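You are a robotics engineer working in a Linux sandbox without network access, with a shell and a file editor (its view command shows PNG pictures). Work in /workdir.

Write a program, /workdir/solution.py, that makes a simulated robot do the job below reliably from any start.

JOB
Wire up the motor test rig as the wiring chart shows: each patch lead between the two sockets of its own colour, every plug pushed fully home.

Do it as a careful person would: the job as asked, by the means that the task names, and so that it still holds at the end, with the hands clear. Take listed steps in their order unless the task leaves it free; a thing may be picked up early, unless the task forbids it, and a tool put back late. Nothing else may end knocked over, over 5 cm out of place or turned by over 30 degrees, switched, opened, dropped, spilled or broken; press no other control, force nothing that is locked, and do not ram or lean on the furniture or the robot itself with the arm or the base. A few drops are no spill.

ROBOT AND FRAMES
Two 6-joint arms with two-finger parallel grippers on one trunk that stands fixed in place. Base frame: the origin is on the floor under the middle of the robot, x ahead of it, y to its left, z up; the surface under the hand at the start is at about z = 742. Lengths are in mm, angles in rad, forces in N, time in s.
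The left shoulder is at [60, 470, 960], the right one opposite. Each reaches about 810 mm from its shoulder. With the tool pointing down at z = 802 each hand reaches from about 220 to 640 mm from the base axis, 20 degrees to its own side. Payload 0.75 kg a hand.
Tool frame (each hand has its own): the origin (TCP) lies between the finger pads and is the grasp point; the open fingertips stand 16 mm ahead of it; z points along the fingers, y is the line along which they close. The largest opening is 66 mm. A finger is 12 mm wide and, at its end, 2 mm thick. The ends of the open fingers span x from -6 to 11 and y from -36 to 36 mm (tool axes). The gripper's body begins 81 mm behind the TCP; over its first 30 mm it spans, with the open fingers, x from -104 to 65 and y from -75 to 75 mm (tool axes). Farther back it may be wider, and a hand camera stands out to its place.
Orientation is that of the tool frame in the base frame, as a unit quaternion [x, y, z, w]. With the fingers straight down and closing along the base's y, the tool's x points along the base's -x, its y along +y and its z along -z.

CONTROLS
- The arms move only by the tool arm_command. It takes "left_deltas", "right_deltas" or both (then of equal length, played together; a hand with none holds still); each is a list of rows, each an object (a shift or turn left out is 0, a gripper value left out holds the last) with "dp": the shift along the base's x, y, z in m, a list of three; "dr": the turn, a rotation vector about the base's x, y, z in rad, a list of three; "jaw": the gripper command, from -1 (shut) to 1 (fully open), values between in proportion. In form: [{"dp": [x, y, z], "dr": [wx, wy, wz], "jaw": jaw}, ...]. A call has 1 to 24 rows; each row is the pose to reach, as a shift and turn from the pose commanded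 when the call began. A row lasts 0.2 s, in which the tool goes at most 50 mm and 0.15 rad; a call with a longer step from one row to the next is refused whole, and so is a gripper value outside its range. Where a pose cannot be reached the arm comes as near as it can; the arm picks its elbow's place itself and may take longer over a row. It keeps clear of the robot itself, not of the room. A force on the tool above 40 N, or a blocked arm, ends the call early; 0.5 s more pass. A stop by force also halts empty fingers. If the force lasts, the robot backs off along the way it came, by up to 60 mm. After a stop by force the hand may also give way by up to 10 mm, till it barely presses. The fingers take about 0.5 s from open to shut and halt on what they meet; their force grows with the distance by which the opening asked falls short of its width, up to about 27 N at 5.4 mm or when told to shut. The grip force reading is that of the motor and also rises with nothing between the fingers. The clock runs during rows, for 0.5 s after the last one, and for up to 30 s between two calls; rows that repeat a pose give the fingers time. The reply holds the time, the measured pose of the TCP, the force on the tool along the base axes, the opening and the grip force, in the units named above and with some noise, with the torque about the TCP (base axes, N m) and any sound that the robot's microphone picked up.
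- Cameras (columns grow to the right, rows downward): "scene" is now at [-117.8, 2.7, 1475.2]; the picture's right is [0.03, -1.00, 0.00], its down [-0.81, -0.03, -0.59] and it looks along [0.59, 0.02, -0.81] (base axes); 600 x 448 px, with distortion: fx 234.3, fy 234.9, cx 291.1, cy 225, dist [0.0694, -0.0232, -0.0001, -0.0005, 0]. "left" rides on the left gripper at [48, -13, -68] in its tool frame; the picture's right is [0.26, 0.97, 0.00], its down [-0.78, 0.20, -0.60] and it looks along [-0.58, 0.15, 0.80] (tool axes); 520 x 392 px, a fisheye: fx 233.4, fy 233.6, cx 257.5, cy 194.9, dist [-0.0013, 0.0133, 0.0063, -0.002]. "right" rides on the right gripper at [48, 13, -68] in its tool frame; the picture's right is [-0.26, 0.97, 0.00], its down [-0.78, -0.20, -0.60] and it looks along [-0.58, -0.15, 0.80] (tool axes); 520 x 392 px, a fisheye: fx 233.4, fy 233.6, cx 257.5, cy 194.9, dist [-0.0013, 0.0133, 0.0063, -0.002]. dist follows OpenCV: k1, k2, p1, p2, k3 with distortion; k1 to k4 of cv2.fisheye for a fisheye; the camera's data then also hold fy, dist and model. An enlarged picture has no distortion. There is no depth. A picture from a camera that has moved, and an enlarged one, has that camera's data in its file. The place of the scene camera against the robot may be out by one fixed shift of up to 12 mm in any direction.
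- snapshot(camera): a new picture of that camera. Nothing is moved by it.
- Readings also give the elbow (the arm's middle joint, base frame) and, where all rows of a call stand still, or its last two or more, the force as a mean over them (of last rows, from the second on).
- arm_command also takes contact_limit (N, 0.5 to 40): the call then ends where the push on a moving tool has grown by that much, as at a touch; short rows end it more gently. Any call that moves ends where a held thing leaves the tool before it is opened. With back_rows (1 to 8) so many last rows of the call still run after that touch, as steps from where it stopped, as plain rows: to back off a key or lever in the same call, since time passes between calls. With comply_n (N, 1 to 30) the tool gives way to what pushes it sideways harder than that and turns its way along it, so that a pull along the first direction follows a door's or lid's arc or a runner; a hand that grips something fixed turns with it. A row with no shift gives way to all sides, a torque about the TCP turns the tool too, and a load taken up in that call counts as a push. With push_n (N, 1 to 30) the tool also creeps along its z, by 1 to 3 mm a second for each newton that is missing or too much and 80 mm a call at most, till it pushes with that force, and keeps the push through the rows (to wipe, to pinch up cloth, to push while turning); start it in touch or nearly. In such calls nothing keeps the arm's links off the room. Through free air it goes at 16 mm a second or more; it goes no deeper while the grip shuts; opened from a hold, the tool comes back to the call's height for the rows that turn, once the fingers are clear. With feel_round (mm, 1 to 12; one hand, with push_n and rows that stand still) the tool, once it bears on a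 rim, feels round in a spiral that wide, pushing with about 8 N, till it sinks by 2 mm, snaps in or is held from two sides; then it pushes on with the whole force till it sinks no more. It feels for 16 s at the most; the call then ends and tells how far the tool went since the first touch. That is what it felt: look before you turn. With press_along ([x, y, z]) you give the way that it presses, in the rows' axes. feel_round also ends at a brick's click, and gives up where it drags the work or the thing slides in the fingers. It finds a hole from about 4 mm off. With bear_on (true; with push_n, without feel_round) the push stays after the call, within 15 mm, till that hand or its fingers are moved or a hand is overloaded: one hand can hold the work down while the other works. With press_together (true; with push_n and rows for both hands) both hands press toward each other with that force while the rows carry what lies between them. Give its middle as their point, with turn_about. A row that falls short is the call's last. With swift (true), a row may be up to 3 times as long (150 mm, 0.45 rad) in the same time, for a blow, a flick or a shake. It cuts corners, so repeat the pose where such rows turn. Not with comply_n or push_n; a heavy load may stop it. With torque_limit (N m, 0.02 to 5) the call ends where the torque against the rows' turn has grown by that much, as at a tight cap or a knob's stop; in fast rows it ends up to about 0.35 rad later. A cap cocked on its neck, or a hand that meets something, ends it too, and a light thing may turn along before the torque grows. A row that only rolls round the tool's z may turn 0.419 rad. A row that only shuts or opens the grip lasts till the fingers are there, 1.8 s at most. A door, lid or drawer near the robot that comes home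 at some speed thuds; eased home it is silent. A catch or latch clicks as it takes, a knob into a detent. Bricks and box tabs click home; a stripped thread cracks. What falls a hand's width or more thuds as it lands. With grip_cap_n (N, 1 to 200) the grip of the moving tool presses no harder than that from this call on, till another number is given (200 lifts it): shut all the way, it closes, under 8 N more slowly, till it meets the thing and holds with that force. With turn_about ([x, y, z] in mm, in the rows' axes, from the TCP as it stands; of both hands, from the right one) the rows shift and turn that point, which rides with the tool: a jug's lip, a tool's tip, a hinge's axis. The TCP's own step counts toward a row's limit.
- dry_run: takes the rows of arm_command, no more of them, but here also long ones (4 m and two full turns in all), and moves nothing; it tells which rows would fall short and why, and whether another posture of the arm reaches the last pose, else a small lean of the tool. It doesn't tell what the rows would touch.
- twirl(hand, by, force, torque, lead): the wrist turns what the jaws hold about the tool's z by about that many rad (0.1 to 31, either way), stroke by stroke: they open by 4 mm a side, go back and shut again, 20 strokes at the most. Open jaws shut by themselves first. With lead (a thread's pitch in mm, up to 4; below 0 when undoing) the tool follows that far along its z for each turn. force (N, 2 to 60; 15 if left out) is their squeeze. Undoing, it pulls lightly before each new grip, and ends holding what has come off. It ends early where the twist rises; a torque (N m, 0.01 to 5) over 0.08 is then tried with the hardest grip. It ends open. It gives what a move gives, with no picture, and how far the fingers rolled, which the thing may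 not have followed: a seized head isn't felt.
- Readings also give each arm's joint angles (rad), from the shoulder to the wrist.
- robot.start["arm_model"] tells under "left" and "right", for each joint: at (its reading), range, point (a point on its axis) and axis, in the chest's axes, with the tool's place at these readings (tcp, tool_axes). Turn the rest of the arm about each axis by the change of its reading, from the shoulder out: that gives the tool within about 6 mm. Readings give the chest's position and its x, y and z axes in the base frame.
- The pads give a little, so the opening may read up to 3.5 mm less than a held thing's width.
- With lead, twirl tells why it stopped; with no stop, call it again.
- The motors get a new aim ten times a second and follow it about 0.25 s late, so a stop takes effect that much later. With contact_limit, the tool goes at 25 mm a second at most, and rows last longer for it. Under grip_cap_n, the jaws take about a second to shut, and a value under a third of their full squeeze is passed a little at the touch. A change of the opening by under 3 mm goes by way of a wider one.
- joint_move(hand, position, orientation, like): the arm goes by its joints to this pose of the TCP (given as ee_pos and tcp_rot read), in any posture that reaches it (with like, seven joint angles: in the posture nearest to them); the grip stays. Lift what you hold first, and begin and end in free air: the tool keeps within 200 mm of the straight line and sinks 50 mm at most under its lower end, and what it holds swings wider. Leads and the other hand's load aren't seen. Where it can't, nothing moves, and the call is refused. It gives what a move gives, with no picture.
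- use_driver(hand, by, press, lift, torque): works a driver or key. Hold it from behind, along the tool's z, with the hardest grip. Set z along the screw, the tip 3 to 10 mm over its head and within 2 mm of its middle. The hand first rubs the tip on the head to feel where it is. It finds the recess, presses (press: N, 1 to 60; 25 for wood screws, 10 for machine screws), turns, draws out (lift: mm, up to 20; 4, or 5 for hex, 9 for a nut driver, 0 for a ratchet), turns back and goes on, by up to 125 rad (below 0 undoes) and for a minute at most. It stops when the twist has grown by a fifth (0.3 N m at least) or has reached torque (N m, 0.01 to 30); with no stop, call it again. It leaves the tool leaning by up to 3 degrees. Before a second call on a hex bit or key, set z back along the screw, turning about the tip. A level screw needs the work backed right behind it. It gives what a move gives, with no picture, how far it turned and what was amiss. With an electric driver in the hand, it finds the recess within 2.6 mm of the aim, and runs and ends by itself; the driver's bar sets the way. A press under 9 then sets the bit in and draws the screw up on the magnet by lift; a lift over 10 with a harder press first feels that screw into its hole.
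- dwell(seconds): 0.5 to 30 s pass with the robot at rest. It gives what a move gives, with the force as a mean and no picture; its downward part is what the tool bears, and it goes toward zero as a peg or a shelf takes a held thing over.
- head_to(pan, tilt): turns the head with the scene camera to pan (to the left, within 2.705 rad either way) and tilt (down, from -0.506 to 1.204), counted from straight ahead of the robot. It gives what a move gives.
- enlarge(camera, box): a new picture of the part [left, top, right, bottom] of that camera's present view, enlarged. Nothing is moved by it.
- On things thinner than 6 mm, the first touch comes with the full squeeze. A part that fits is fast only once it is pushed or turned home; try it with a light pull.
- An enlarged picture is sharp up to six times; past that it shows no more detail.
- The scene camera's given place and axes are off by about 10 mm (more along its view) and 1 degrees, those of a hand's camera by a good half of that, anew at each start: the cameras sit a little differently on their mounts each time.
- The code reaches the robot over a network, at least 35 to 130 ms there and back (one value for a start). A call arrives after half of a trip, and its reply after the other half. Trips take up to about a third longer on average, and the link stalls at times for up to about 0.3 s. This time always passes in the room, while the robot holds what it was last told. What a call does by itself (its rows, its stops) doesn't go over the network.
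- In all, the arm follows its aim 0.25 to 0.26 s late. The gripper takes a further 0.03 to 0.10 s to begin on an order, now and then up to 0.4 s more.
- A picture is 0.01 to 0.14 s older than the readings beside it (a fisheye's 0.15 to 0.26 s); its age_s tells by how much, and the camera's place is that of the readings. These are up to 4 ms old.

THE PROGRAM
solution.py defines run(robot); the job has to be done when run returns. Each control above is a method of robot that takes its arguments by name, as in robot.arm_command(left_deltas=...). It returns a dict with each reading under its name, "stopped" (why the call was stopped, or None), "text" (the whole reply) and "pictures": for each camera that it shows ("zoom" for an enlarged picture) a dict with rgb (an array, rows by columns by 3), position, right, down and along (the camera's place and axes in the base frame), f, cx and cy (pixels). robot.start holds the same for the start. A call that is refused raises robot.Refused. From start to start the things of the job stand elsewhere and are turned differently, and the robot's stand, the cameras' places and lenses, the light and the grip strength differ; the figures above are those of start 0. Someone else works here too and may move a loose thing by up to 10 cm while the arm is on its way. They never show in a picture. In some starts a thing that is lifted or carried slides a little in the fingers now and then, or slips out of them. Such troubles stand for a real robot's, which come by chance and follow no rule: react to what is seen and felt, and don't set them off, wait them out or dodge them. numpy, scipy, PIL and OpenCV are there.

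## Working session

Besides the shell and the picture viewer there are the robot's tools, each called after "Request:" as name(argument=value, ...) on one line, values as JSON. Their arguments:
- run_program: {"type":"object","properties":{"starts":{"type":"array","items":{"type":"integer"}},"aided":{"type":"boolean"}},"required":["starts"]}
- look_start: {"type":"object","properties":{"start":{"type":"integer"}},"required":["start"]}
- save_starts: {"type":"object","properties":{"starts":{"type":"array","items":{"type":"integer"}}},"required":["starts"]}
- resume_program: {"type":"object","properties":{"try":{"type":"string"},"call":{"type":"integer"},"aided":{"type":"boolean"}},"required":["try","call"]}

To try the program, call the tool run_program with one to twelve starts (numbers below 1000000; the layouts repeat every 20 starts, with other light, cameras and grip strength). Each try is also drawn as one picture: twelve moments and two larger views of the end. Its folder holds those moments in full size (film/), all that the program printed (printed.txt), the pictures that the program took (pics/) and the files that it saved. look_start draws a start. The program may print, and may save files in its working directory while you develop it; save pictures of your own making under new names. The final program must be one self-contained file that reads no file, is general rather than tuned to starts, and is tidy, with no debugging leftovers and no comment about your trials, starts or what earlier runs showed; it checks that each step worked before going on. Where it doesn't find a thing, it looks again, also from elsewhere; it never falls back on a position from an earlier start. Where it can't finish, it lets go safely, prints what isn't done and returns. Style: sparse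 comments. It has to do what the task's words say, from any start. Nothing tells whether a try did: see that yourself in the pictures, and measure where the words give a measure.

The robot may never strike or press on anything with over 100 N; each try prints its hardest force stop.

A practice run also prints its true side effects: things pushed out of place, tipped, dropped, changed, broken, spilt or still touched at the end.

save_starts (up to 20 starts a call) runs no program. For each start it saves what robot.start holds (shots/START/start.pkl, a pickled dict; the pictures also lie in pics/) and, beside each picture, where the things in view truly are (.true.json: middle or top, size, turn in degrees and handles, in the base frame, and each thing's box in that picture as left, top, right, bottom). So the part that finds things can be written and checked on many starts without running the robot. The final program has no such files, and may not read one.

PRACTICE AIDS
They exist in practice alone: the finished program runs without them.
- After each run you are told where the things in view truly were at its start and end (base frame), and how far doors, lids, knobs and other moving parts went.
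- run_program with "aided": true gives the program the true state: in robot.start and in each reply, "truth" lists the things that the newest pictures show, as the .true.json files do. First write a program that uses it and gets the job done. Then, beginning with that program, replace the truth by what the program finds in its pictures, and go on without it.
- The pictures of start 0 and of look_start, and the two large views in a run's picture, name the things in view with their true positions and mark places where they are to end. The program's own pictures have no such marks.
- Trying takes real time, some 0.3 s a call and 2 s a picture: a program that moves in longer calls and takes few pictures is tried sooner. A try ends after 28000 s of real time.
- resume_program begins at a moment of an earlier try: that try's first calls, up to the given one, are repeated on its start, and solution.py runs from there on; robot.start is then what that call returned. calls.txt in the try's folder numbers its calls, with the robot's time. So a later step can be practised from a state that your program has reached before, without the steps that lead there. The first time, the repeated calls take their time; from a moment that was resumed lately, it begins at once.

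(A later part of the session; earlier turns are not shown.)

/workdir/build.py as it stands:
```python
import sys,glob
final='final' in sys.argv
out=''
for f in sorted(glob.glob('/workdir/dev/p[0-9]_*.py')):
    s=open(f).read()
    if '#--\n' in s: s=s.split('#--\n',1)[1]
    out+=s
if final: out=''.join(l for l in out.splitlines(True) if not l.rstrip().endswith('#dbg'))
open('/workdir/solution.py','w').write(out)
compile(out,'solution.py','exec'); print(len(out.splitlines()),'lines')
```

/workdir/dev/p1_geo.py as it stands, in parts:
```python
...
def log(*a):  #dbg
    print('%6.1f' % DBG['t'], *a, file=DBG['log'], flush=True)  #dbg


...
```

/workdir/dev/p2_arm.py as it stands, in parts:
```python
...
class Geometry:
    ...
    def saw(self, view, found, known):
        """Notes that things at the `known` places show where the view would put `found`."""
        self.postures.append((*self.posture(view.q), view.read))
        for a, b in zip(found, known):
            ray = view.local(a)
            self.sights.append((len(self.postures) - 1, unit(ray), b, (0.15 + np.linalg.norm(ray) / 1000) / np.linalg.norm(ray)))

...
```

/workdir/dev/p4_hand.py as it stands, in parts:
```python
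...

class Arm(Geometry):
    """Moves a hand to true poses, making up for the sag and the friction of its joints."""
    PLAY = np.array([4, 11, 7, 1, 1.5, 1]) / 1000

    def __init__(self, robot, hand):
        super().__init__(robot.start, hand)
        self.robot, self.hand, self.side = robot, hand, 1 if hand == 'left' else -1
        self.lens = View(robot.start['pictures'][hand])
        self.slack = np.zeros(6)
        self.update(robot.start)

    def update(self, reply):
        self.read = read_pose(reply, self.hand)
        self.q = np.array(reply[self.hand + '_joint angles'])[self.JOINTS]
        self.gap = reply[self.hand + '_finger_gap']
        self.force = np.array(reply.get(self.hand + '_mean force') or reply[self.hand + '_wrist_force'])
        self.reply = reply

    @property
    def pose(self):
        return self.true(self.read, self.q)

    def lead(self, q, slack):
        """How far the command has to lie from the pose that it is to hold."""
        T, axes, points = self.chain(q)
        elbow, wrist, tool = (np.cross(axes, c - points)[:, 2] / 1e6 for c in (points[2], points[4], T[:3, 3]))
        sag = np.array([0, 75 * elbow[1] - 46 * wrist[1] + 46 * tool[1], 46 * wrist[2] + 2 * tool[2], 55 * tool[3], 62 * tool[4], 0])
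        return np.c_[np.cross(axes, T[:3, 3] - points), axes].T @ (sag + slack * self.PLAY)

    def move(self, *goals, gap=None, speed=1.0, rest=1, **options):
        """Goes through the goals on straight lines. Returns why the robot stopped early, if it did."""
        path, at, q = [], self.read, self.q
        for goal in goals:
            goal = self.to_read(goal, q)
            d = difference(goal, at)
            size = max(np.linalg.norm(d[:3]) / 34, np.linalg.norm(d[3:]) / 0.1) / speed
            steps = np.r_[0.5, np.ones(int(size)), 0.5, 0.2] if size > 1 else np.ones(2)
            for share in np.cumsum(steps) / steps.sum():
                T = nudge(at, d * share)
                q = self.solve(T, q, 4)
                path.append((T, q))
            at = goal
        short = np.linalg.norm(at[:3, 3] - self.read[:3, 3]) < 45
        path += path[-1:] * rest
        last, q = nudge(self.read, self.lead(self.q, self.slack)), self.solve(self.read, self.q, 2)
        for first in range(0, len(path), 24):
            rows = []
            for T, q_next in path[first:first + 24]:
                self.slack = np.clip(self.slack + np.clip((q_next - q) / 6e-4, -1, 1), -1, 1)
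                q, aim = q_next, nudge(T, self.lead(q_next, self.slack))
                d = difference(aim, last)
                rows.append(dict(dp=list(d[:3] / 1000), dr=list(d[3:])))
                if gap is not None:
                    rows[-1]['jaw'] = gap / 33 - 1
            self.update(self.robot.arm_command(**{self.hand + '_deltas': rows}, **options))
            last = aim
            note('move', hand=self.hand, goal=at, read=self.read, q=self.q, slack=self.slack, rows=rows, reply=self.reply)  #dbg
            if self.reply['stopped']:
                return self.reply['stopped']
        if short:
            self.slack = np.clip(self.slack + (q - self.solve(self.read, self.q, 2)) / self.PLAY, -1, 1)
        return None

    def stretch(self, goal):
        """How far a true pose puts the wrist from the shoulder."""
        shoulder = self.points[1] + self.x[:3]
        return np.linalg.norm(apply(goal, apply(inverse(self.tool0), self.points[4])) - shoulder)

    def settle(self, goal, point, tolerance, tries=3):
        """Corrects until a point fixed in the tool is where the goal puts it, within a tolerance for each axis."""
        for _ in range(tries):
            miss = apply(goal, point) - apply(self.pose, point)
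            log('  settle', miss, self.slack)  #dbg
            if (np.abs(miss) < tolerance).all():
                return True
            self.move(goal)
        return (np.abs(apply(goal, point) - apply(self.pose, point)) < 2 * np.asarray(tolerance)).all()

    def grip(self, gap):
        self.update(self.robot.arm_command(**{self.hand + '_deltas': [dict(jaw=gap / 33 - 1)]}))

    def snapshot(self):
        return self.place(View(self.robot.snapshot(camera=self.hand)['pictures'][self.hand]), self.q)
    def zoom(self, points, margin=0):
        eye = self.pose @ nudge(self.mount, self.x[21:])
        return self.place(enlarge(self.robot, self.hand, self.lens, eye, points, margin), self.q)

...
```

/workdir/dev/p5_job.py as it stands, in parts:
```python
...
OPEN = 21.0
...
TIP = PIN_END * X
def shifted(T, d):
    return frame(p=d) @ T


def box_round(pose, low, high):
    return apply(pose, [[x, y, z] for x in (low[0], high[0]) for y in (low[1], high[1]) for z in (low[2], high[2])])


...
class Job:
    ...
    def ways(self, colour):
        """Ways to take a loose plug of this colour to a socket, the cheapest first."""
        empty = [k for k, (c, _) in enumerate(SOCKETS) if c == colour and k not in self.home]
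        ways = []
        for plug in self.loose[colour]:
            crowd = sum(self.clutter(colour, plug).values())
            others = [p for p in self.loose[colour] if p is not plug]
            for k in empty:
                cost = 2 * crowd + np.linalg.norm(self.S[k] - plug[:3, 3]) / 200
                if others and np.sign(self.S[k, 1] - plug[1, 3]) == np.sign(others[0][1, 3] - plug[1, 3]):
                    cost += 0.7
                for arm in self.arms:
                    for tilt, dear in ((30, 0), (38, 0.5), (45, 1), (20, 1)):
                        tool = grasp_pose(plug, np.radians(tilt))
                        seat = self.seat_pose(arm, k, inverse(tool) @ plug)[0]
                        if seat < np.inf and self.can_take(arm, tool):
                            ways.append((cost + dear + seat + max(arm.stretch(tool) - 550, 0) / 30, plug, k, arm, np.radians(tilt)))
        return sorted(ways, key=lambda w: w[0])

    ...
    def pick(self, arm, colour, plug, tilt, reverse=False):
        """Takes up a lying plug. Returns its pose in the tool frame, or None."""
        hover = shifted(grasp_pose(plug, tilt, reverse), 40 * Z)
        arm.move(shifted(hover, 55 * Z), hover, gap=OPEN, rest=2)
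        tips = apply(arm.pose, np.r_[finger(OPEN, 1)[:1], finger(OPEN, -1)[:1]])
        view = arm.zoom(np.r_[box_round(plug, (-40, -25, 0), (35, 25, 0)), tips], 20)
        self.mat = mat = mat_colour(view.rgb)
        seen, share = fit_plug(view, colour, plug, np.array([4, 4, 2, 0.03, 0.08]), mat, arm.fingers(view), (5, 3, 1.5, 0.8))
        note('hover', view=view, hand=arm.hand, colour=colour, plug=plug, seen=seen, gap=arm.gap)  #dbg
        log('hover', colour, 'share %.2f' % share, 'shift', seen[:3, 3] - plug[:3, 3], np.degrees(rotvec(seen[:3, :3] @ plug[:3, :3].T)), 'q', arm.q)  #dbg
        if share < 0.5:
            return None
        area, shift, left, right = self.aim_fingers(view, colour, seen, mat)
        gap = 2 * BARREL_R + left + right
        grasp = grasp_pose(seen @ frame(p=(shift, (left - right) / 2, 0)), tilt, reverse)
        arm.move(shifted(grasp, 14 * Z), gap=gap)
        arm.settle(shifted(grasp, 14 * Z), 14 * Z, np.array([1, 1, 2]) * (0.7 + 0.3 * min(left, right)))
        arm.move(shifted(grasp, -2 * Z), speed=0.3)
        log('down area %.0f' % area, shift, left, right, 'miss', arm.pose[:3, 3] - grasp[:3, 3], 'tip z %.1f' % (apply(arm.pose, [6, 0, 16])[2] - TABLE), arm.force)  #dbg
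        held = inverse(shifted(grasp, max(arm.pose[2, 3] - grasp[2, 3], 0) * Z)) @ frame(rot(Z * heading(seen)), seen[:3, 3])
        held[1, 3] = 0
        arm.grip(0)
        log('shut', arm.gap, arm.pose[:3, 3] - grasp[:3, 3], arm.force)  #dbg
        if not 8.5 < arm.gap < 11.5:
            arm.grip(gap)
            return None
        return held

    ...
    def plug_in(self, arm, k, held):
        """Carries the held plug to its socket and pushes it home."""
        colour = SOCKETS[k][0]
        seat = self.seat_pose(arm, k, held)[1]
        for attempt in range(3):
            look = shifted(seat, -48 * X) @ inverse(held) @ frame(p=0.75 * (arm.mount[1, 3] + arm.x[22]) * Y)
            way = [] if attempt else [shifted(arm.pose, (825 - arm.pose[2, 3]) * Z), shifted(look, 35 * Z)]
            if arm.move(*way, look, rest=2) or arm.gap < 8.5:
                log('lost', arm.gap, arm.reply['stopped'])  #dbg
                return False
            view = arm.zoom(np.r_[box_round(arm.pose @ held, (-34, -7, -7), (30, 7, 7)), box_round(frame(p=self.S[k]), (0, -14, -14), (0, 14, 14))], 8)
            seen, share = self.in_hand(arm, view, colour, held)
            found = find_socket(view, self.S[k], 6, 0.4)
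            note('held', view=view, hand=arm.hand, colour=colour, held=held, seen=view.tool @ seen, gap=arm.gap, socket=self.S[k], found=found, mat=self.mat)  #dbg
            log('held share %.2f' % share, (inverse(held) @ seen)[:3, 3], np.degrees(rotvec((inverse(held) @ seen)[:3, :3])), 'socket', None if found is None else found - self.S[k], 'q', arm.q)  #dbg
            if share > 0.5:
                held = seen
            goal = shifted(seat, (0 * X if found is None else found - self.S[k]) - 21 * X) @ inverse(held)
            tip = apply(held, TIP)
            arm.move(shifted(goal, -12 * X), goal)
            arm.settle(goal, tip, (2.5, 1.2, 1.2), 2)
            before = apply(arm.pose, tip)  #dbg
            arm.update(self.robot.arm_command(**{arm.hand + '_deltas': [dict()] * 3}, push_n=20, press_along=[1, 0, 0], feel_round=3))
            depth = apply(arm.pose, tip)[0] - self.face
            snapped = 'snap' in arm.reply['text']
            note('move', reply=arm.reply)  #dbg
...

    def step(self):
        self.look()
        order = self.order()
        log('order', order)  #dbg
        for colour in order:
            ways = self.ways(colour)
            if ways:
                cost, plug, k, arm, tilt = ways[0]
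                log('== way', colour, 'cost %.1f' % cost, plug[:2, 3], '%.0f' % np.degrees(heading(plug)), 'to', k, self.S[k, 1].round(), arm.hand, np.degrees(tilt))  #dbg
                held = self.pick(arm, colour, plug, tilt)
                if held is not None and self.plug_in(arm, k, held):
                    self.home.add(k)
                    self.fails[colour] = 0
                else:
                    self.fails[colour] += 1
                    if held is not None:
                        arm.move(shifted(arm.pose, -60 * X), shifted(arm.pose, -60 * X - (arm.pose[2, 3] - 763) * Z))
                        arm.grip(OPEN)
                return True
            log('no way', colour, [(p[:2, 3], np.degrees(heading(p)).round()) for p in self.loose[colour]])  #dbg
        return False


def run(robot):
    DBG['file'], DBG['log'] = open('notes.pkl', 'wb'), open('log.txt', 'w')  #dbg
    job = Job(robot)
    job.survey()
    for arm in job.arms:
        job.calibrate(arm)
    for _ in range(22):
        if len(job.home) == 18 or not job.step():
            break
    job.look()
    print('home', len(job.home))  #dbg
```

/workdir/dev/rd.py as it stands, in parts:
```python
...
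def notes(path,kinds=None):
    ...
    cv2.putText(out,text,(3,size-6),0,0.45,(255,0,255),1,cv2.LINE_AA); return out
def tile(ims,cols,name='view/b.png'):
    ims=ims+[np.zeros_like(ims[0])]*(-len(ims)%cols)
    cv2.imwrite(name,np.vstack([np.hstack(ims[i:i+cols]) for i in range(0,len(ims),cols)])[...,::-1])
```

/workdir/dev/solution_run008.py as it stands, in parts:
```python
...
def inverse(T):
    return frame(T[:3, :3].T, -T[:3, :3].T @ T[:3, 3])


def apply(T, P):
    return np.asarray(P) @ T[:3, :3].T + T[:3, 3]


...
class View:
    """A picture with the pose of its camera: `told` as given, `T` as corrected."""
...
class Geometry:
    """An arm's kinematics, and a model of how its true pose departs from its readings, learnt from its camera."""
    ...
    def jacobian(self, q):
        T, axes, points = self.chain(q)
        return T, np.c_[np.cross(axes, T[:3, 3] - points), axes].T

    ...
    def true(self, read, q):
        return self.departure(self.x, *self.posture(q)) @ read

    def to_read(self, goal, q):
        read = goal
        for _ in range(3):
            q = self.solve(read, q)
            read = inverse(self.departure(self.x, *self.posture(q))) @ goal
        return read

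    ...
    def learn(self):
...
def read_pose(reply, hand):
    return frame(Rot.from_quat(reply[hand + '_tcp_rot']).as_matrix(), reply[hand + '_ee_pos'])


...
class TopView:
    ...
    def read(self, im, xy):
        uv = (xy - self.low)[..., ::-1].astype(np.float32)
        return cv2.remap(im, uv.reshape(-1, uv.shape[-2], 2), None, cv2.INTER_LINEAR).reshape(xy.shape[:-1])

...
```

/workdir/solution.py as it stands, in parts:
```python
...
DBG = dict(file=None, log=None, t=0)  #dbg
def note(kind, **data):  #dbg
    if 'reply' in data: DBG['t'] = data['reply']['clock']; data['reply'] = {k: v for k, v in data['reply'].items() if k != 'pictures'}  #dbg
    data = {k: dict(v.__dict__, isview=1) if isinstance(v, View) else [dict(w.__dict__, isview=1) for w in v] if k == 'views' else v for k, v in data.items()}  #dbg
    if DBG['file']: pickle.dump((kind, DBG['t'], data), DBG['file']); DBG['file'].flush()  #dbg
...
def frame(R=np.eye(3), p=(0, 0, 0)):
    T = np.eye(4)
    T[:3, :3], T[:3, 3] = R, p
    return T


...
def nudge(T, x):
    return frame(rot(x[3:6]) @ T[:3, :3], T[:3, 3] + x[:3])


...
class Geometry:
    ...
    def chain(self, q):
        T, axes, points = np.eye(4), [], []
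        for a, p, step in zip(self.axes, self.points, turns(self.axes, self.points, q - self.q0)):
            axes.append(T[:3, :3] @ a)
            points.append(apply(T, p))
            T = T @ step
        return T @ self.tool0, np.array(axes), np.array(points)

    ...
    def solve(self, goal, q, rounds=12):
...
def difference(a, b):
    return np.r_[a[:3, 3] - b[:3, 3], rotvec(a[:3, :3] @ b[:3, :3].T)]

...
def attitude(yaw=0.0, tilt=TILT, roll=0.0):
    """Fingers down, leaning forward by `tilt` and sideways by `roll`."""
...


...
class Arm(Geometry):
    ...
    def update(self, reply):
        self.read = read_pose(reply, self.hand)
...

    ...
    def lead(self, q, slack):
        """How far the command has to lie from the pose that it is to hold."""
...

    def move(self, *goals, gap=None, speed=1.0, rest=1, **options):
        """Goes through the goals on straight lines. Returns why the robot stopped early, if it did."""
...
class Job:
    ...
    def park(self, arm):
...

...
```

```bash
cd /workdir && grep -h -B3 " feel " runs/009_start1/log.txt | grep -v "^--" | cut -c1-120 | grep -v held | sed 's/ to .*//' | head -70
```

```text
  61.8 shut 9.8 [-0.84 -1.1  -2.44] [-2.27  3.89  3.13]
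  68.0   settle [-0.63  0.21  0.33] [-0.93  0.78 -0.61  1.    1.   -1.  ]
  78.4 feel True from [-4.37 -0.21  0.18]
  99.8   settle [ 0.9  -0.3   1.34] [-0.36  1.   -1.   -1.    1.    1.  ]
 101.0   settle [-1.25  0.78  0.  ] [ 1.    0.83 -0.4  -1.   -1.    1.  ]
 106.8 feel True from [-3.75 -0.85  0.5 ]
 128.9   settle [-0.24  0.94  1.49] [-0.3  1.  -1.  -1.   1.  -1. ]
 130.1   settle [-1.78  0.98  0.25] [ 1.    0.65  0.09  1.   -1.   -1.  ]
 148.2 feel False from [-3.22 -2.22 -0.38]
 152.8   settle [ -4.95   8.24 -11.41] [ 1.    1.   -1.    1.    0.37 -1.  ]
 154.0   settle [-8.79  3.49 -4.41] [ 1.    1.   -0.13  1.    1.   -1.  ]
 158.6 feel False from [ 3.48 -3.14  3.86]
 163.3   settle [-2.53 -0.04 -6.92] [-0.16  1.   -1.    1.    1.   -1.  ]
 164.5   settle [-1.48  1.47  0.26] [ 1.    0.9  -0.57 -1.   -1.    1.  ]
 183.8 feel False from [-5.54  0.57  0.79]
 201.2 shut 9.8 [ 1.65 -0.59  1.36] [-6.18  4.55  7.62]
 207.7   settle [-1.51 -0.91 -0.62] [-0.25  0.94 -0.38 -1.   -1.    0.01]
 212.7 feel True from [-3.49  1.53  1.25]
 226.8 shut 9.8 [ 1.06 -0.32  1.38] [-6.52  2.57  8.24]
 234.7   settle [ 0.5  -0.34  1.19] [-0.97  1.   -1.    0.06  1.   -1.  ]
 238.3 feel False from [-5.5   2.4  -1.38]
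 243.1   settle [ 0.82  2.   -6.5 ] [-1.  1. -1.  1.  1. -1.]
 244.4   settle [0.33 0.51 0.15] [-1.    1.   -1.   -0.71  1.    1.  ]
 248.8 feel True from [-5.33  1.52 -0.21]
 270.7   settle [-0.43 -1.51 -0.18] [-1.    0.87 -1.    1.    1.   -1.  ]
 271.9   settle [-0.09 -1.4   0.17] [-0.29 -1.   -0.47 -1.   -0.26  1.  ]
 290.8 feel False from [-4.2  -0.29  3.9 ]
 295.9   settle [-1.43 -0.48 -5.69] [-1.  1. -1.  1.  1. -1.]
 297.1   settle [-0.61 -0.12 -1.44] [-1.    1.   -0.84  1.   -0.59 -1.  ]
 316.3 feel False from [-5.2   0.64  0.17]
 321.4   settle [-0.11  1.05 -7.9 ] [-1.  1. -1.  1. -1. -1.]
 322.6   settle [2.19 2.44 2.2 ] [ 0.16  0.92 -0.97  1.    1.   -1.  ]
 341.8 feel False from [-8.23 -3.49 -3.04]
 356.5 shut 10.1 [ 0.89 -0.13 -0.45] [ 0.97 -0.03  1.62]
 363.1   settle [-0.53 -0.11 -1.06] [-0.78  1.   -0.69 -1.   -0.52  1.  ]
 367.5 feel True from [-4.47  0.27  2.24]
 382.5 shut 10.1 [-1.57  3.25 -0.8 ] [-8.09  1.45  9.19]
 390.2   settle [ 0.1  -0.32  0.28] [-1.    0.95 -1.    1.    1.   -1.  ]
 394.9 feel True from [-5.1  -0.26 -0.56]
 409.2 shut 10.1 [-0.59  1.1  -2.27] [-3.37  5.94  3.7 ]
 415.7   settle [ 0.82  0.47 -0.78] [-1.  1. -1.  1.  1. -1.]
 420.7 feel True from [-5.82  0.5   1.17]
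 435.6 shut 9.8 [ 2.18 -2.86  0.32] [-1.88  2.54  2.31]
 442.5   settle [-0.66 -1.08 -0.71] [-0.74  1.   -1.    1.    1.   -1.  ]
 460.2 feel False from [-4.34  1.7   0.69]
 465.3   settle [ 1.07 -1.59 -7.56] [-1.   1.  -1.   1.  -0.3 -1. ]
 466.4   settle [-1.14 -0.21 -1.9 ] [-0.58  1.   -0.55 -1.   -1.    1.  ]
 482.8 feel False from [-4.64  0.71  0.24]
 487.5   settle [ 0.77  1.17 -4.93] [-1.    1.   -1.    1.    0.02 -1.  ]
 488.8   settle [-0.38  1.23 -1.03] [-1.    0.86 -0.14 -1.   -1.    1.  ]
 507.7 feel False from [-4.91  0.96  0.22]
 524.8 shut 10.1 [ 1.2   1.21 -2.37] [-1.87 -1.41  2.8 ]
 531.0   settle [ 0.26 -0.75  0.08] [-1.    0.93 -0.99  1.    0.87 -1.  ]
 536.1 feel True from [-5.26  0.46 -0.33]
 556.8   settle [ 0.62 -2.91  0.52] [-1.    0.86 -1.    1.    1.   -1.  ]
 558.0   settle [-0.07  0.5   0.1 ] [-0.61 -1.   -0.64 -1.   -1.    1.  ]
 561.9 feel True from [-4.93 -0.99 -0.07]
 575.1 shut 10.1 [ 0.97  0.61 -1.36] [-2.18 -4.3   2.67]
 581.1   settle [-0.59 -0.92 -0.21] [-1.    0.71  0.15 -1.   -1.   -1.  ]
 593.3 feel True from [-4.41  1.05  0.46]
 614.6   settle [ 0.26 -1.25 -1.02] [-0.74  1.   -1.   -1.    1.    1.  ]
 615.8   settle [-1.92  0.1   0.01] [ 1.    0.54  0.31  1.   -1.    1.  ]
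 634.0 feel False from [-3.08 -0.1  -0.01]
 638.7   settle [ -4.98   6.61 -16.68] [ 1.  1. -1.  1.  1. -1.]
 639.9   settle [-5.06  0.04 -6.18] [ 1.    1.    0.54 -1.   -1.    1.  ]
 646.2 feel True from [-0.11 -2.2   3.19]
 667.2   settle [  4.82 -24.26   0.57] [-1.    0.5   0.34 -1.    1.    1.  ]
 668.4   settle [  3.18 -21.17  -0.06] [-1. -1.  1. -1.  1.  1.]
 687.9 feel False from [-11.31  30.43  -0.27]
 692.6   settle [  7.22 -22.16   0.25] [-1.    1.   -0.73 -1.    1.    1.  ]
```

```bash
cd /workdir && cat > dev/x/e2.py <<'E'

def run(robot):
    DBG['file'], DBG['log'] = open('notes.pkl', 'wb'), open('log.txt', 'w')
    job = Job(robot)
    for arm in job.arms: job.park(arm)
    rng = np.random.default_rng(1)
    for arm, y in zip(job.arms, (30, -250)):
        arm.move(frame(attitude(), (440, y, 830)))
        last = nudge(arm.read, arm.lead(arm.q, arm.slack))
        q0 = arm.solve(last, arm.q)
        dq = np.zeros(6)
        amp = np.array([10, 20, 16, 8, 8, 10]) / 1000
        for i in range(90):
            to = np.clip(dq + rng.uniform(-1, 1, 6) * amp * rng.choice([0.2, 0.5, 1.2], 6), -2.5 * amp, 2.5 * amp)
            if i % 10 == 9: to = dq
            rows = []
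            shares = [(0.5, 1, 1), (1, 1, 1, 1), (0.25, 0.5, 0.75, 1, 1, 1)][i % 3]
            for s in shares:
                aim = arm.chain(q0 + dq + (to - dq) * s)[0]
                d = difference(aim, last)
                rows.append(dict(dp=list(d[:3] / 1000), dr=list(d[3:])))
            arm.update(robot.arm_command(**{arm.hand + '_deltas': rows}))
            last, dq = aim, to
            note('play', hand=arm.hand, cmd=q0 + dq, read=arm.read, q=arm.q, fine=arm.solve(arm.read, arm.q, 20), reply=arm.reply, n=i % 3)
        job.park(arm)
E
python3 build.py && cat dev/x/e2.py >> solution.py
```

```text
971 lines
```

Request:
run_program(starts=[1,2])

```text
start 1: the program ran to its end; ended at 281 s after 186 calls; force stops 0; side effects: none; picture: runs/011_start1/film.png
truly, at the start (base frame, mm): red patch lead middle [336.0, 20.0, 744.0]; red plug middle [445.0, 53.0, 748.0], turned -84.0 degrees; red plug middle [450.0, 11.0, 748.0], turned -84.0 degrees; black patch lead middle [355.0, 227.0, 744.0]; black plug middle [454.0, 284.0, 748.0], turned -71.0 degrees; black plug middle [467.0, 244.0, 748.0], turned -71.0 degrees; yellow patch lead middle [298.0, -123.0, 744.0]; yellow plug middle [411.0, -113.0, 748.0], turned -96.0 degrees; yellow plug middle [407.0, -155.0, 748.0], turned -96.0 degrees; green patch lead middle [277.0, 162.0, 744.0]; green plug middle [390.0, 145.0, 748.0], turned -104.0 degrees; green plug middle [382.0, 133.0, 748.0], turned -97.0 degrees; white patch lead middle [324.0, -57.0, 744.0]; white plug middle [435.0, -29.0, 748.0], turned -87.0 degrees; white plug middle [438.0, -71.0, 748.0], turned -87.0 degrees; blue patch lead middle [309.0, -293.0, 744.0]
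truly, at the end (base frame, mm): red patch lead middle [336.0, 20.0, 744.0]; red plug middle [445.0, 53.0, 748.0], turned -84.0 degrees; red plug middle [450.0, 11.0, 748.0], turned -84.0 degrees; black patch lead middle [355.0, 227.0, 744.0]; black plug middle [454.0, 284.0, 748.0], turned -71.0 degrees; black plug middle [467.0, 244.0, 748.0], turned -71.0 degrees; yellow patch lead middle [298.0, -123.0, 744.0]; yellow plug middle [411.0, -113.0, 748.0], turned -96.0 degrees; yellow plug middle [407.0, -155.0, 748.0], turned -96.0 degrees; green patch lead middle [277.0, 162.0, 744.0]; green plug middle [390.0, 145.0, 748.0], turned -104.0 degrees; green plug middle [382.0, 133.0, 748.0], turned -97.0 degrees; white patch lead middle [324.0, -57.0, 744.0]; white plug middle [435.0, -29.0, 748.0], turned -87.0 degrees; white plug middle [438.0, -71.0, 748.0], turned -87.0 degrees; blue patch lead middle [309.0, -293.0, 744.0]

start 2: the program ran to its end; ended at 278 s after 186 calls; force stops 0; side effects: none; picture: runs/011_start2/film.png
truly, at the start (base frame, mm): red patch lead middle [281.0, 265.0, 745.0]; red plug middle [399.0, 275.0, 748.0], turned -88.0 degrees; red plug middle [387.0, 235.0, 748.0], turned -94.0 degrees; black patch lead middle [280.0, 454.0, 744.0]; black plug middle [392.0, 431.0, 748.0], turned -112.0 degrees; black plug middle [376.0, 392.0, 748.0], turned -112.0 degrees; yellow patch lead middle [352.0, 82.0, 744.0]; yellow plug middle [466.0, 103.0, 748.0], turned -97.0 degrees; yellow plug middle [461.0, 61.0, 748.0], turned -97.0 degrees; green patch lead middle [357.0, 319.0, 744.0]; green plug middle [453.0, 385.0, 748.0], turned -64.0 degrees; green plug middle [466.0, 344.0, 748.0], turned -66.0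 degrees; white patch lead middle [260.0, 133.0, 744.0]; white plug middle [373.0, 152.0, 748.0], turned -91.0 degrees; white plug middle [372.0, 110.0, 748.0], turned -91.0 degrees; blue patch lead middle [317.0, -110.0, 744.0]
truly, at the end (base frame, mm): red patch lead middle [281.0, 265.0, 745.0]; red plug middle [399.0, 275.0, 748.0], turned -88.0 degrees; red plug middle [387.0, 235.0, 748.0], turned -94.0 degrees; black patch lead middle [280.0, 454.0, 744.0]; black plug middle [392.0, 431.0, 748.0], turned -112.0 degrees; black plug middle [376.0, 392.0, 748.0], turned -112.0 degrees; yellow patch lead middle [352.0, 82.0, 744.0]; yellow plug middle [466.0, 103.0, 748.0], turned -97.0 degrees; yellow plug middle [461.0, 61.0, 748.0], turned -97.0 degrees; green patch lead middle [357.0, 319.0, 744.0]; green plug middle [453.0, 385.0, 748.0], turned -64.0 degrees; green plug middle [466.0, 344.0, 748.0], turned -66.0 degrees; white patch lead middle [260.0, 133.0, 744.0]; white plug middle [373.0, 152.0, 748.0], turned -91.0 degrees; white plug middle [372.0, 110.0, 748.0], turned -91.0 degrees; blue patch lead middle [317.0, -110.0, 744.0]
```

```bash
cd /workdir && cat > dev/k4.py <<'E'
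import sys; sys.path.insert(0,'dev')
from rd import *
im=np.full((800,1200,3),255,np.uint8)
r=0
for run in sys.argv[1:]:
  for h in ('left','right'):
    D=[d for k,t,d in notes(run,('play',)) if d['hand']==h]
    C=np.array([d['cmd'] for d in D])*1000; Q=np.array([d['fine'] for d in D])*1000; Qr=np.array([d['q'] for d in D])*1000
    print(run,h,Q[0].round(),'fine-q',(Q-Qr).mean(0),(Q-Qr).std(0))
    for i in range(6):
        def pred(x):
            return np.clip(Q[:-1,i],C[1:,i]-x[0]-x[1],C[1:,i]-x[0]+x[1])-Q[1:,i]
        e=C[:,i]-Q[:,i]
        f=least_squares(pred,[(e.max()+e.min())/2,np.ptp(e)/2.5])
        print('  J',i,'mid %.1f half %.1f res %.2f max %.1f'%(*f.x,f.fun.std(),np.abs(f.fun).max()),end=';' if i%3<2 else '\n')
        x=C[1:,i]-Q[:-1,i]-f.x[0]; y=np.diff(Q[:,i]); s=90/np.abs(x).max()
        for a,b,d in zip(x,y,D[1:]): cv2.circle(im,(int(i*200+100+a*s),int(r*200+100-b*s)),1,[(0,0,0),(0,0,255),(255,0,0)][d['n']],-1)
        cv2.putText(im,'%.0f'%(90/s),(i*200+5,r*200+15),0,0.45,(0,0,255))
    r+=1
cv2.imwrite('view/b.png',im)
E
python3 dev/k4.py runs/011_start1 runs/011_start2
```

```text
runs/011_start1 left [1007.  792. 1252. -563.  894. 1309.] fine-q [-0.23 -0.18  0.29  0.03 -0.25  0.06] [0.59 0.77 1.27 1.26 1.39 1.27]
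  J 0 mid 0.1 half 4.5 res 0.87 max 3.1;  J 1 mid -22.1 half 14.2 res 1.24 max 7.0;  J 2 mid -13.7 half 6.2 res 2.46 max 9.3
  J 3 mid -7.6 half 1.5 res 2.80 max 8.1;  J 4 mid -1.4 half 2.0 res 3.05 max 11.6;  J 5 mid 3.9 half 4.6 res 3.01 max 9.5
runs/011_start1 right [ 670.  324. 2083. -861.  430. 1388.] fine-q [ 0.2   0.02 -0.08  0.4   0.03 -0.24] [0.7  0.73 0.88 2.66 1.14 2.96]
  J 0 mid 0.2 half 4.6 res 1.22 max 3.6;  J 1 mid -12.7 half 10.7 res 0.93 max 2.7;  J 2 mid -14.4 half 6.3 res 1.53 max 4.6
  J 3 mid 16.1 half 3.2 res 7.05 max 16.9;  J 4 mid 5.2 half 1.3 res 2.45 max 5.6;  J 5 mid -20.7 half 2.8 res 6.73 max 16.3
runs/011_start2 left [1003.  786. 1247. -562.  900. 1307.] fine-q [-0.16  0.16  0.04  0.01 -0.21 -0.  ] [0.68 0.84 1.37 1.22 1.52 1.43]
  J 0 mid -3.3 half 5.1 res 0.78 max 2.8;  J 1 mid -19.1 half 14.6 res 1.31 max 5.0;  J 2 mid -20.2 half 6.2 res 2.09 max 4.9
  J 3 mid 1.4 half 1.3 res 2.70 max 6.4;  J 4 mid 3.2 half 1.2 res 3.43 max 8.2;  J 5 mid -3.9 half 5.0 res 2.82 max 8.2
runs/011_start2 right [ 672.  334. 2078. -824.  437. 1365.] fine-q [ 0.36  0.56 -0.31 -0.3   0.19  0.57] [0.78 0.63 0.95 2.6  1.23 2.88]
  J 0 mid -3.0 half 6.2 res 0.87 max 3.6;  J 1 mid -17.1 half 10.8 res 0.96 max 3.5;  J 2 mid -6.0 half 6.3 res 1.46 max 5.3
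  J 3 mid -4.6 half 0.9 res 6.95 max 20.2;  J 4 mid 0.8 half 1.8 res 2.99 max 9.5;  J 5 mid -0.9 half 3.9 res 6.29 max 17.2
```

View /workdir/view/b.png

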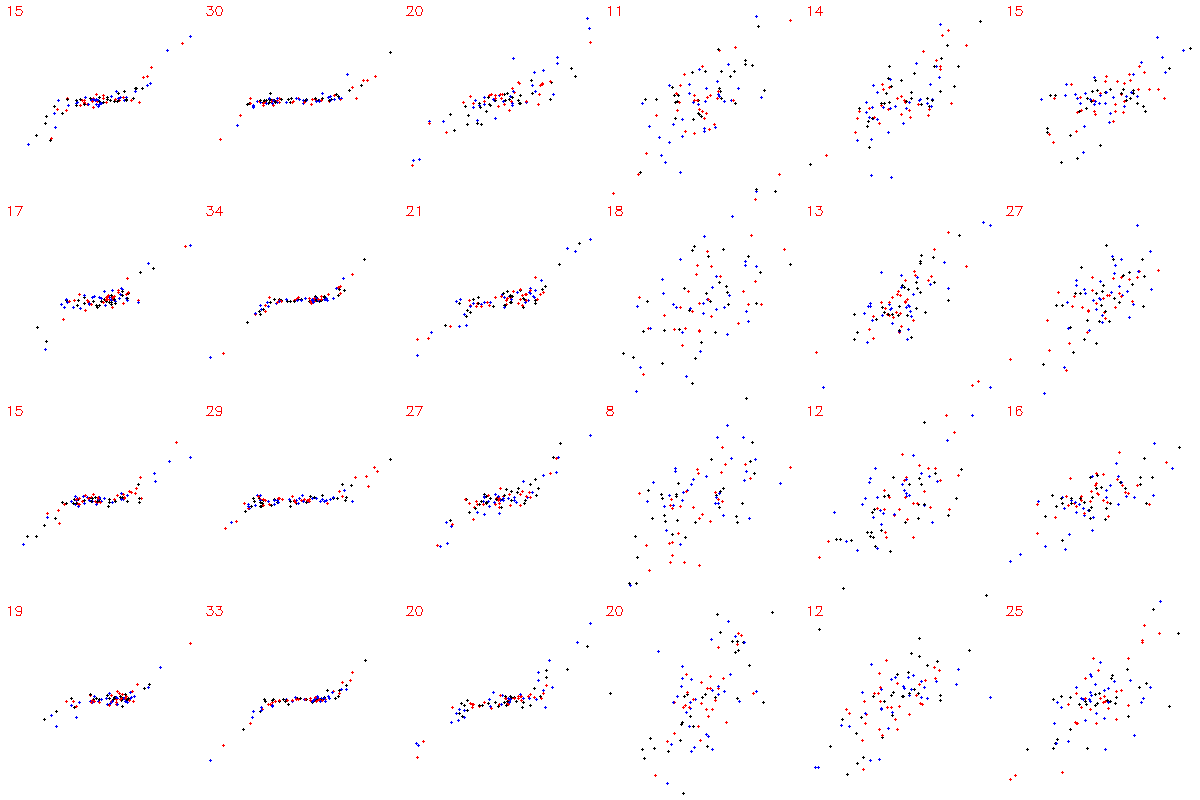

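```bash
cd /workdir && sed -i "s/Q=np.array(\[d\['fine'\] for d in D\])\*1000;/Q=np.array([d['q'] for d in D])*1000;/" dev/k4.py && python3 dev/k4.py runs/011_start1 runs/011_start2 && python3 - <<'E'
import sys; sys.path.insert(0,'/workdir/dev')
from rd import *
D=[d for k,t,d in notes('/workdir/runs/011_start1',('play',)) if d['hand']=='left']
for d in D[:32]: print(((d['cmd']-D[0]['cmd'])*1000).round(1),((d['q']-D[0]['q'])*1000).round(0), d['read'][:3,3], d['n'])
E
```

```text
runs/011_start1 left [1007.  792. 1251. -564.  894. 1311.] fine-q [0. 0. 0. 0. 0. 0.] [0. 0. 0. 0. 0. 0.]
  J 0 mid -0.1 half 4.4 res 0.79 max 3.0;  J 1 mid -21.8 half 14.5 res 1.33 max 7.0;  J 2 mid -13.2 half 6.1 res 2.19 max 9.0
  J 3 mid -7.4 half 1.3 res 2.77 max 7.0;  J 4 mid -1.6 half 1.8 res 2.86 max 8.0;  J 5 mid 4.6 half 4.0 res 2.71 max 8.1
runs/011_start1 right [ 670.  323. 2084. -862.  429. 1391.] fine-q [0. 0. 0. 0. 0. 0.] [0. 0. 0. 0. 0. 0.]
  J 0 mid 0.2 half 4.5 res 1.02 max 3.2;  J 1 mid -12.6 half 10.7 res 0.91 max 2.6;  J 2 mid -14.9 half 6.5 res 1.38 max 5.0
  J 3 mid 16.5 half 3.3 res 6.48 max 15.0;  J 4 mid 5.3 half 1.2 res 2.55 max 7.0;  J 5 mid -21.4 half 4.1 res 6.06 max 15.0
runs/011_start2 left [1004.  785. 1248. -562.  899. 1307.] fine-q [0. 0. 0. 0. 0. 0.] [0. 0. 0. 0. 0. 0.]
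  J 0 mid -3.3 half 5.0 res 0.73 max 2.7;  J 1 mid -18.9 half 14.6 res 1.21 max 4.0;  J 2 mid -20.4 half 6.9 res 1.73 max 5.1
  J 3 mid 1.3 half 1.4 res 2.46 max 6.6;  J 4 mid 2.8 half 1.5 res 3.40 max 8.9;  J 5 mid -4.5 half 5.1 res 2.58 max 7.8
runs/011_start2 right [ 672.  333. 2079. -822.  436. 1365.] fine-q [0. 0. 0. 0. 0. 0.] [0. 0. 0. 0. 0. 0.]
  J 0 mid -2.3 half 6.1 res 0.76 max 2.0;  J 1 mid -16.5 half 10.6 res 0.94 max 4.0;  J 2 mid -5.8 half 6.2 res 1.41 max 4.4
  J 3 mid -5.1 half 0.9 res 6.64 max 17.1;  J 4 mid 0.8 half 1.5 res 2.73 max 8.6;  J 5 mid -1.0 half 4.4 res 5.79 max 16.0
[0. 0. 0. 0. 0. 0.] [0. 0. 0. 0. 0. 0.] [436.9  29.4 817.4] 0
[-1.9  5.1  1.5 -0.5  2.3 -2. ] [ 0.  0.  0. -1.  0.  0.] [437.1  29.4 817.1] 1
[-9.  -6.3  3.1 -4.8  2.3  2.8] [ 0.  2.  0. -3.  3.  0.] [437.5  30.2 817.4] 2
[-11.2 -22.6  10.6  -4.6  -5.1   5.8] [-3.  2.  0. -1.  0.  3.] [438.8  30.8 817. ] 0
[-13.1 -22.1   9.   -6.   -4.   14.3] [-5.  0.  0. -7. -2. 10.] [440.1  31.1 817.7] 1
[-12.9 -21.5  18.7  -7.2  -1.4  18.7] [-5.  0.  7. -5. -4. 14.] [439.3  33.1 815.8] 2
[-15.9 -24.9  32.4  -6.    5.8  18.4] [-7.  0. 13. -1.  8. 15.] [437.9  37.  813.7] 0
[-10.7  -8.8  24.   -6.9   6.2  21.4] [-7. -1. 16. -5.  7. 17.] [438.   37.5 813.3] 1
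[ -1.2 -12.5  25.4 -16.    6.8  25.6] [-3. -1. 16. -7.  8. 17.] [436.7  36.8 813.4] 2
[ -1.2 -12.5  25.4 -16.    6.8  25.6] [-3. -1. 16. -7.  8. 17.] [436.6  36.7 813.4] 0
[  0.7 -15.1  23.8 -20.    2.2  24.8] [  0.  -1.  16. -19.   3.  19.] [436.9  34.7 814.6] 1
[  1.6 -12.   21.1 -17.1   4.8  25.8] [  0.  -1.  16. -19.   3.  19.] [436.7  34.6 814.6] 2
[  3.6 -24.3  11.8 -18.4   4.   25.8] [  2.  -1.  13. -17.   8.  22.] [436.1  33.8 815.4] 0
[  2.8 -21.   11.5 -17.7   6.7  25.8] [  2.  -1.  13. -17.   8.  22.] [436.2  33.5 815.9] 1
[  1.3 -35.2   3.2 -21.3   6.1  25.8] [  2. -10.   6. -24.   7.  26.] [438.7  30.7 822.9] 2
[  2.3 -33.3   9.9 -20.7   6.1  24.1] [  4. -10.   6. -17.   5.  15.] [437.9  30.  823.1] 0
[  2.3 -19.6   6.6 -18.5   6.6  22.7] [  2. -10.   6. -17.   1.  15.] [438.3  29.4 823.4] 1
[  3.7 -37.6  10.4 -21.    4.6  16.2] [  4. -12.   6. -17.   5.  15.] [438.3  29.8 823.7] 2
[  6.7 -36.1  10.5 -23.6   2.5  25.8] [  4. -12.   6. -17.   7.  15.] [437.5  29.6 824.1] 0
[  6.7 -36.1  10.5 -23.6   2.5  25.8] [  4. -12.   4. -17.   7.  15.] [437.5  29.4 824.5] 1
[  9.2 -38.8   5.8 -22.3   1.   21.1] [  7. -14.   2. -21.   3.  15.] [437.2  27.5 825.8] 2
[  9.6 -32.7   7.9 -23.4   6.   16.3] [  9. -14.   2. -21.   1.  15.] [436.9  26.5 826.2] 0
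[  8.1 -46.    8.3 -23.6   6.9  17.4] [  9. -17.   2. -21.  12.  15.] [436.6  28.  828.5] 1
[  6.  -32.5   6.7 -23.6  15.8  17.8] [  9. -19.   2. -21.  19.  15.] [436.6  28.9 828.4] 2
[ -5.2 -35.   13.4 -23.    9.3  19.6] [  2. -19.   2. -21.  14.  14.] [439.5  30.7 828.7] 0
[ -3.  -39.5  11.1 -23.6   3.   12.2] [  2. -19.   2. -24.   8.  14.] [440.1  29.7 829.4] 1
[ -1.2 -37.1  13.8 -20.8   4.4  10.3] [  2. -19.  11. -24.   0.  14.] [439.4  30.  827.2] 2
[ -0.2 -41.9  12.3 -22.5   1.2  11.2] [  2. -21.  11. -21.   5.  10.] [438.6  30.9 827.2] 0
[ -0.5 -40.4   6.8 -23.4  -0.3   7.1] [  2. -21.   4. -15.   5.   3.] [438.8  29.  828.8] 1
[ -0.5 -40.4   6.8 -23.4  -0.3   7.1] [  2. -21.   4. -15.   5.   1.] [439.3  28.7 829.6] 2
[ -9.3 -45.8   5.8 -20.4  -1.9   5.4] [ -5. -21.   2. -15.  -2.  -4.] [442.6  29.6 830.1] 0
[-13.2 -47.5  -9.9 -17.9  -0.9  -5.9] [ -5. -21. -12. -15.   5. -11.] [444.6  27.2 834.9] 1
```

```bash
cd /workdir && cat > dev/k5.py <<'E'
import sys; sys.path.insert(0,'dev')
from rd import *
start=pickle.load(open('shots/0/start.pkl','rb'))
for run in sys.argv[1:]:
  for h in ('left','right'):
    g=Geometry(start,h)
    D=[d for k,t,d in notes(run,('play',)) if d['hand']==h]
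    C=np.array([d['cmd'] for d in D])*1000; Q=np.array([d['q'] for d in D])*1000
    T,J=g.jacobian(D[0]['q'])
    def pred(x): return np.clip(Q[:-1],C[1:]-x[:6]-x[6:],C[1:]-x[:6]+x[6:])-Q[1:]
    e=C-Q
    f=least_squares(lambda x:pred(x).ravel(),np.r_[(e.max(0)+e.min(0))/2,np.ptp(e,axis=0)/2.5])
    R=pred(f.x); tip=R@J.T/1000
    print(run,h,'tcp res',tip.std(0)*[1,1,1,1e3,1e3,1e3]); print(np.corrcoef(R.T).round(1))
    # offset as a function of the command: is there a deterministic ripple?
    for i in (3,4):
        o=np.argsort(C[:,i]); print(np.round(e[o,i]-e[:,i].mean()).astype(int)[::2])
E
python3 dev/k5.py runs/011_start1
```

```text
runs/011_start1 left tcp res [0.53 0.64 0.9  2.71 2.42 2.44]
[[ 1.  -0.1 -0.1 -0.   0.2 -0. ]
 [-0.1  1.  -0.3  0.3  0.3 -0.3]
 [-0.1 -0.3  1.  -0.4 -0.5  0.3]
 [-0.   0.3 -0.4  1.   0.5 -0.6]
 [ 0.2  0.3 -0.5  0.5  1.  -0.3]
 [-0.  -0.3  0.3 -0.6 -0.3  1. ]]
[ 1 -3 -3 -1 -1  2 -5  1  2  0  3  2  1  4 -4  6  0  4  0 -3 -4  5  2  2  0 -3 -1  3  3  1  1  5 -4  1 -6 -1 -4  1  4  3 -4  1  4  1  4]
[-2 -2 -4 -4 -2 -5  5 -3 -3  5  1 -1 -1 -4  4  2  5  4 -2 -2  1 -4 -1 -1  2  4  0  3  0  2  2  1  1  1 -2  3 -3 -5  2  2 -5 -4 -4  6 -1]
runs/011_start1 right tcp res [0.51 0.53 0.51 2.86 2.65 3.42]
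[[ 1.  -0.   0.1 -0.3  0.3  0.2]
 [-0.   1.  -0.1  0.   0.1 -0. ]
 [ 0.1 -0.1  1.  -0.4 -0.3  0.3]
 [-0.3  0.  -0.4  1.   0.3 -0.8]
 [ 0.3  0.1 -0.3  0.3  1.  -0.2]
 [ 0.2 -0.   0.3 -0.8 -0.2  1. ]]
[  9  11 -12   2   9   6  16   8  -5   4  -6 -11   2   2 -13   6   0 -12  -7  14  -4  -2   1  12   8  -7 -10   9   9 -10  -3  -4   2  -3  -4   3  -4  -5  -2   8   7  -3  -5  -7 -12]
[ 0 -5  0 -3  0  0 -3  3 -2  4 -1  0  7 -1  0  3  1  5 -1 -1 -2  1 -1  2  0  0 -1 -4  1 -1  4 -3  1  1 -2  2  3  1 -1 -1 -2 -3 -1  0 -1]
```

```bash
cd /workdir && python3 - <<'E'
s=open('dev/p4_hand.py').read()
a=s.index("class Arm(Geometry):"); b=s.index("    def stretch(self, goal):")
s=s[:a]+'''class Arm(Geometry):
    """Moves a hand to true poses, making up for the sag and the friction of its joints."""
    STIFFNESS = np.array([74, 230, 230, 40, 72, 14]) * 1000.0

    def __init__(self, robot, hand):
        super().__init__(robot.start, hand)
        self.robot, self.hand, self.side = robot, hand, 1 if hand == 'left' else -1
        self.lens = View(robot.start['pictures'][hand])
        self.slack, self.load = np.zeros(6), np.zeros(6)
        self.update(robot.start)
        self.aim = self.command(self.read, self.q)

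    def update(self, reply):
        self.read = read_pose(reply, self.hand)
        self.q = np.array(reply[self.hand + '_joint angles'])[self.JOINTS]
        self.gap = reply[self.hand + '_finger_gap']
        self.force = np.array(reply.get(self.hand + '_mean force') or reply[self.hand + '_wrist_force'])
        self.reply = reply

    @property
    def pose(self):
        return self.true(self.read, self.q)

    def play(self, q):
        """Half the width of the band in which friction holds each joint."""
        _, axes, points = self.chain(q)
        return np.array([5, 1.5 + 0.026 * np.cross(axes[1], points[4] - points[1])[2] * -1, 6.3, 1.2, 1.4, 4]) / 1000

    def command(self, read, q, load=np.zeros(6)):
        """The command that holds the tool at this reading while it exerts a force and a torque."""
        T, axes, points = self.chain(q)
        elbow, wrist, tool = (np.cross(axes, c - points)[:, 2] / 1e6 for c in (points[2], points[4], T[:3, 3]))
        sag = np.array([0, 75 * elbow[1] - 46 * wrist[1] + 46 * tool[1], 46 * wrist[2] + 2 * tool[2], 55 * tool[3], 62 * tool[4], 0])
        J = np.c_[np.cross(axes, T[:3, 3] - points), axes].T
        return nudge(read, difference(self.chain(q + sag + self.slack * self.play(q) + J.T @ load / self.STIFFNESS)[0], T))

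    def move(self, *goals, gap=None, speed=1.0, rest=1, touch=False, load=np.zeros(6)):
        """Goes through the goals on straight lines, taking up a load on the way. Returns whether it was stopped."""
        path, at, q = [], self.read, self.q
        for goal in goals:
            goal = self.to_read(goal, q)
            d = difference(goal, at)
            size = max(np.linalg.norm(d[:3]) / 34, np.linalg.norm(d[3:]) / 0.1, np.abs(load - self.load)[:3].max() / 6) / speed
            steps = np.r_[0.5, np.ones(int(size)), 0.5, 0.2] if size > 1 else np.ones(2)
            for share in np.cumsum(steps) / steps.sum():
                T = nudge(at, d * share)
                q = self.solve(T, q, 4)
                path.append((T, q))
            at = goal
        short = np.linalg.norm(at[:3, 3] - self.read[:3, 3]) < 45
        q, aims = self.solve(self.read, self.q, 2), []
        for (T, q_next), now in zip(path, np.linspace(self.load, load, len(path) + 1)[1:]):
            self.slack = np.clip(self.slack + np.clip((q_next - q) / 6e-4, -1, 1), -1, 1)
            q = q_next
            aims.append(self.command(T, q, now))
        self.load = load
        aims += aims[-1:] * rest
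        for first in range(0, len(aims), 24):
            rows = [dict(dp=list(d[:3] / 1000), dr=list(d[3:])) for d in (difference(a, self.aim) for a in aims[first:first + 24])]
            if gap is not None:
                rows[0]['jaw'] = gap / 33 - 1
            self.update(self.robot.arm_command(**{self.hand + '_deltas': rows}))
            self.aim = aims[first + len(rows) - 1]
            note('move', hand=self.hand, goal=at, read=self.read, q=self.q, slack=self.slack, rows=rows, reply=self.reply)  #dbg
            if self.reply['stopped']:
                log('STOP', self.reply['stopped'])  #dbg
                self.aim, self.slack, self.load = self.read, np.zeros(6), np.zeros(6)
                return True
        if not touch:
            if short:
                self.slack = np.clip(self.slack + (q - self.solve(self.read, self.q, 2)) / self.play(q), -1, 1)
            self.aim = self.command(self.read, self.q)
        return False

'''+s[b:]
open('dev/p4_hand.py','w').write(s)

s=open('dev/p5_job.py').read()
s=s.replace("arm.move(shifted(grasp, -2 * Z), speed=0.3)","arm.move(shifted(grasp, -2.5 * Z), speed=0.3, touch=True)")
s=s.replace("np.array([4, 4, 2, 0.03, 0.08])","np.array([4, 4, 0.4, 0.03, 0.08])")
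a=s.index("            goal = shifted(seat, (0 * X if found"); b=s.index("    def step(self):")
s=s[:a]+'''            socket = self.S[k] if found is None else found
            home, tip = shifted(seat, socket - self.S[k]) @ inverse(held), apply(held, TIP)

            def at(depth):
                return shifted(home, (depth - 16) * X)

            def where():
                return apply(arm.pose, tip) - socket
            arm.move(at(-22), at(-12))
            trace = [where()]  #dbg
            arm.move(at(-4.5))
            trace.append(where())  #dbg
            note('pre', view=arm.zoom(np.r_[box_round(arm.pose @ held, (-34, -7, -7), (30, 7, 7)), box_round(frame(p=self.S[k]), (0, -14, -14), (0, 14, 14))], 8), seen=arm.pose @ held, socket=socket, colour=colour, gap=arm.gap, mat=self.mat)  #dbg
            arm.move(at(-1.5), at(8), speed=0.3, touch=True)
            trace.append(where())  #dbg
            log('entry', *trace, arm.force)  #dbg
            note('entry', trace=trace, tool=arm.pose, held=held, socket=socket, q=arm.q, k=k, force=arm.force)  #dbg
            if found is not None:
                arm.saw(view, [found], [self.S[k]])
            snapped = False
            if where()[0] > 4:
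                for force in (8, 12, 16, 20, 24, 28):
                    load = force * np.r_[X, np.cross(home[:3, :3] @ tip, X)]
                    stopped = arm.move(at(min(where()[0] + 3, 16)), load=load, touch=True, rest=3)
                    snapped = 'snap' in arm.reply['text']
                    log('  push', force, where(), np.degrees(difference(arm.pose, home)[3:]), arm.force, snapped)  #dbg
                    if snapped or stopped:
                        break
                arm.move(at(min(where()[0], 16)), touch=True, speed=1.5)
                log('  relax', where(), arm.force, 'snap' in arm.reply['text'])  #dbg
            if snapped:
                arm.grip(OPEN)
                arm.move(shifted(arm.pose, -35 * arm.pose[:3, 2] + 10 * Z + 8 * X), rest=0)
                arm.learn()
                return True
            if where()[0] > 4:
                arm.move(at(-3), load=-12 * np.r_[X, np.cross(home[:3, :3] @ tip, X)], touch=True)
            arm.move(at(-38), speed=0.5)
        return False

'''+s[b:]
s=s.replace("for attempt in range(3):","for attempt in range(4):")
s=s.replace("cost += 0.7","cost += 0")
s=s.replace("""                if others and np.sign(self.S[k, 1] - plug[1, 3]) == np.sign(others[0][1, 3] - plug[1, 3]):
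                    cost += 0
""","""                if others and len(empty) == 2 and (k == empty[0]) != (plug[1, 3] > others[0][1, 3]):
                    cost += 2
""")
open('dev/p5_job.py','w').write(s)
E
python3 - <<'E'
import sys; sys.path.insert(0,'/workdir/dev')
from rd import *
class R: start=pickle.load(open('/workdir/shots/0/start.pkl','rb'))
a=Arm(R,'left')
for q in ([1007.,792,1251,-564,894,1311],[670.,323,2084,-862,429,1391]):
    q=np.array(q)/1000; _,axes,points=a.chain(q); print(np.cross(axes[1], points[4] - points[1])[2], a.play(q)*1000, np.cross(axes[1], points[2] - points[1])[2])
E
```

```text
-522.4974055522343 [ 5.   15.08  6.3   1.2   1.4   4.  ] -255.4274071421915
-352.7251036294595 [ 5.   10.67  6.3   1.2   1.4   4.  ] -151.7522398732885
```

```bash
cd /workdir && sed -i 's/1.5 + 0.026 \* np.cross(axes\[1\], points\[4\] - points\[1\])\[2\] \* -1/2.5 - 0.023 * np.cross(axes[1], points[4] - points[1])[2]/' dev/p4_hand.py && sed -i 's/for _ in range(22):/for _ in range(8):/' dev/p5_job.py && python3 build.py
```

```text
1002 lines
```

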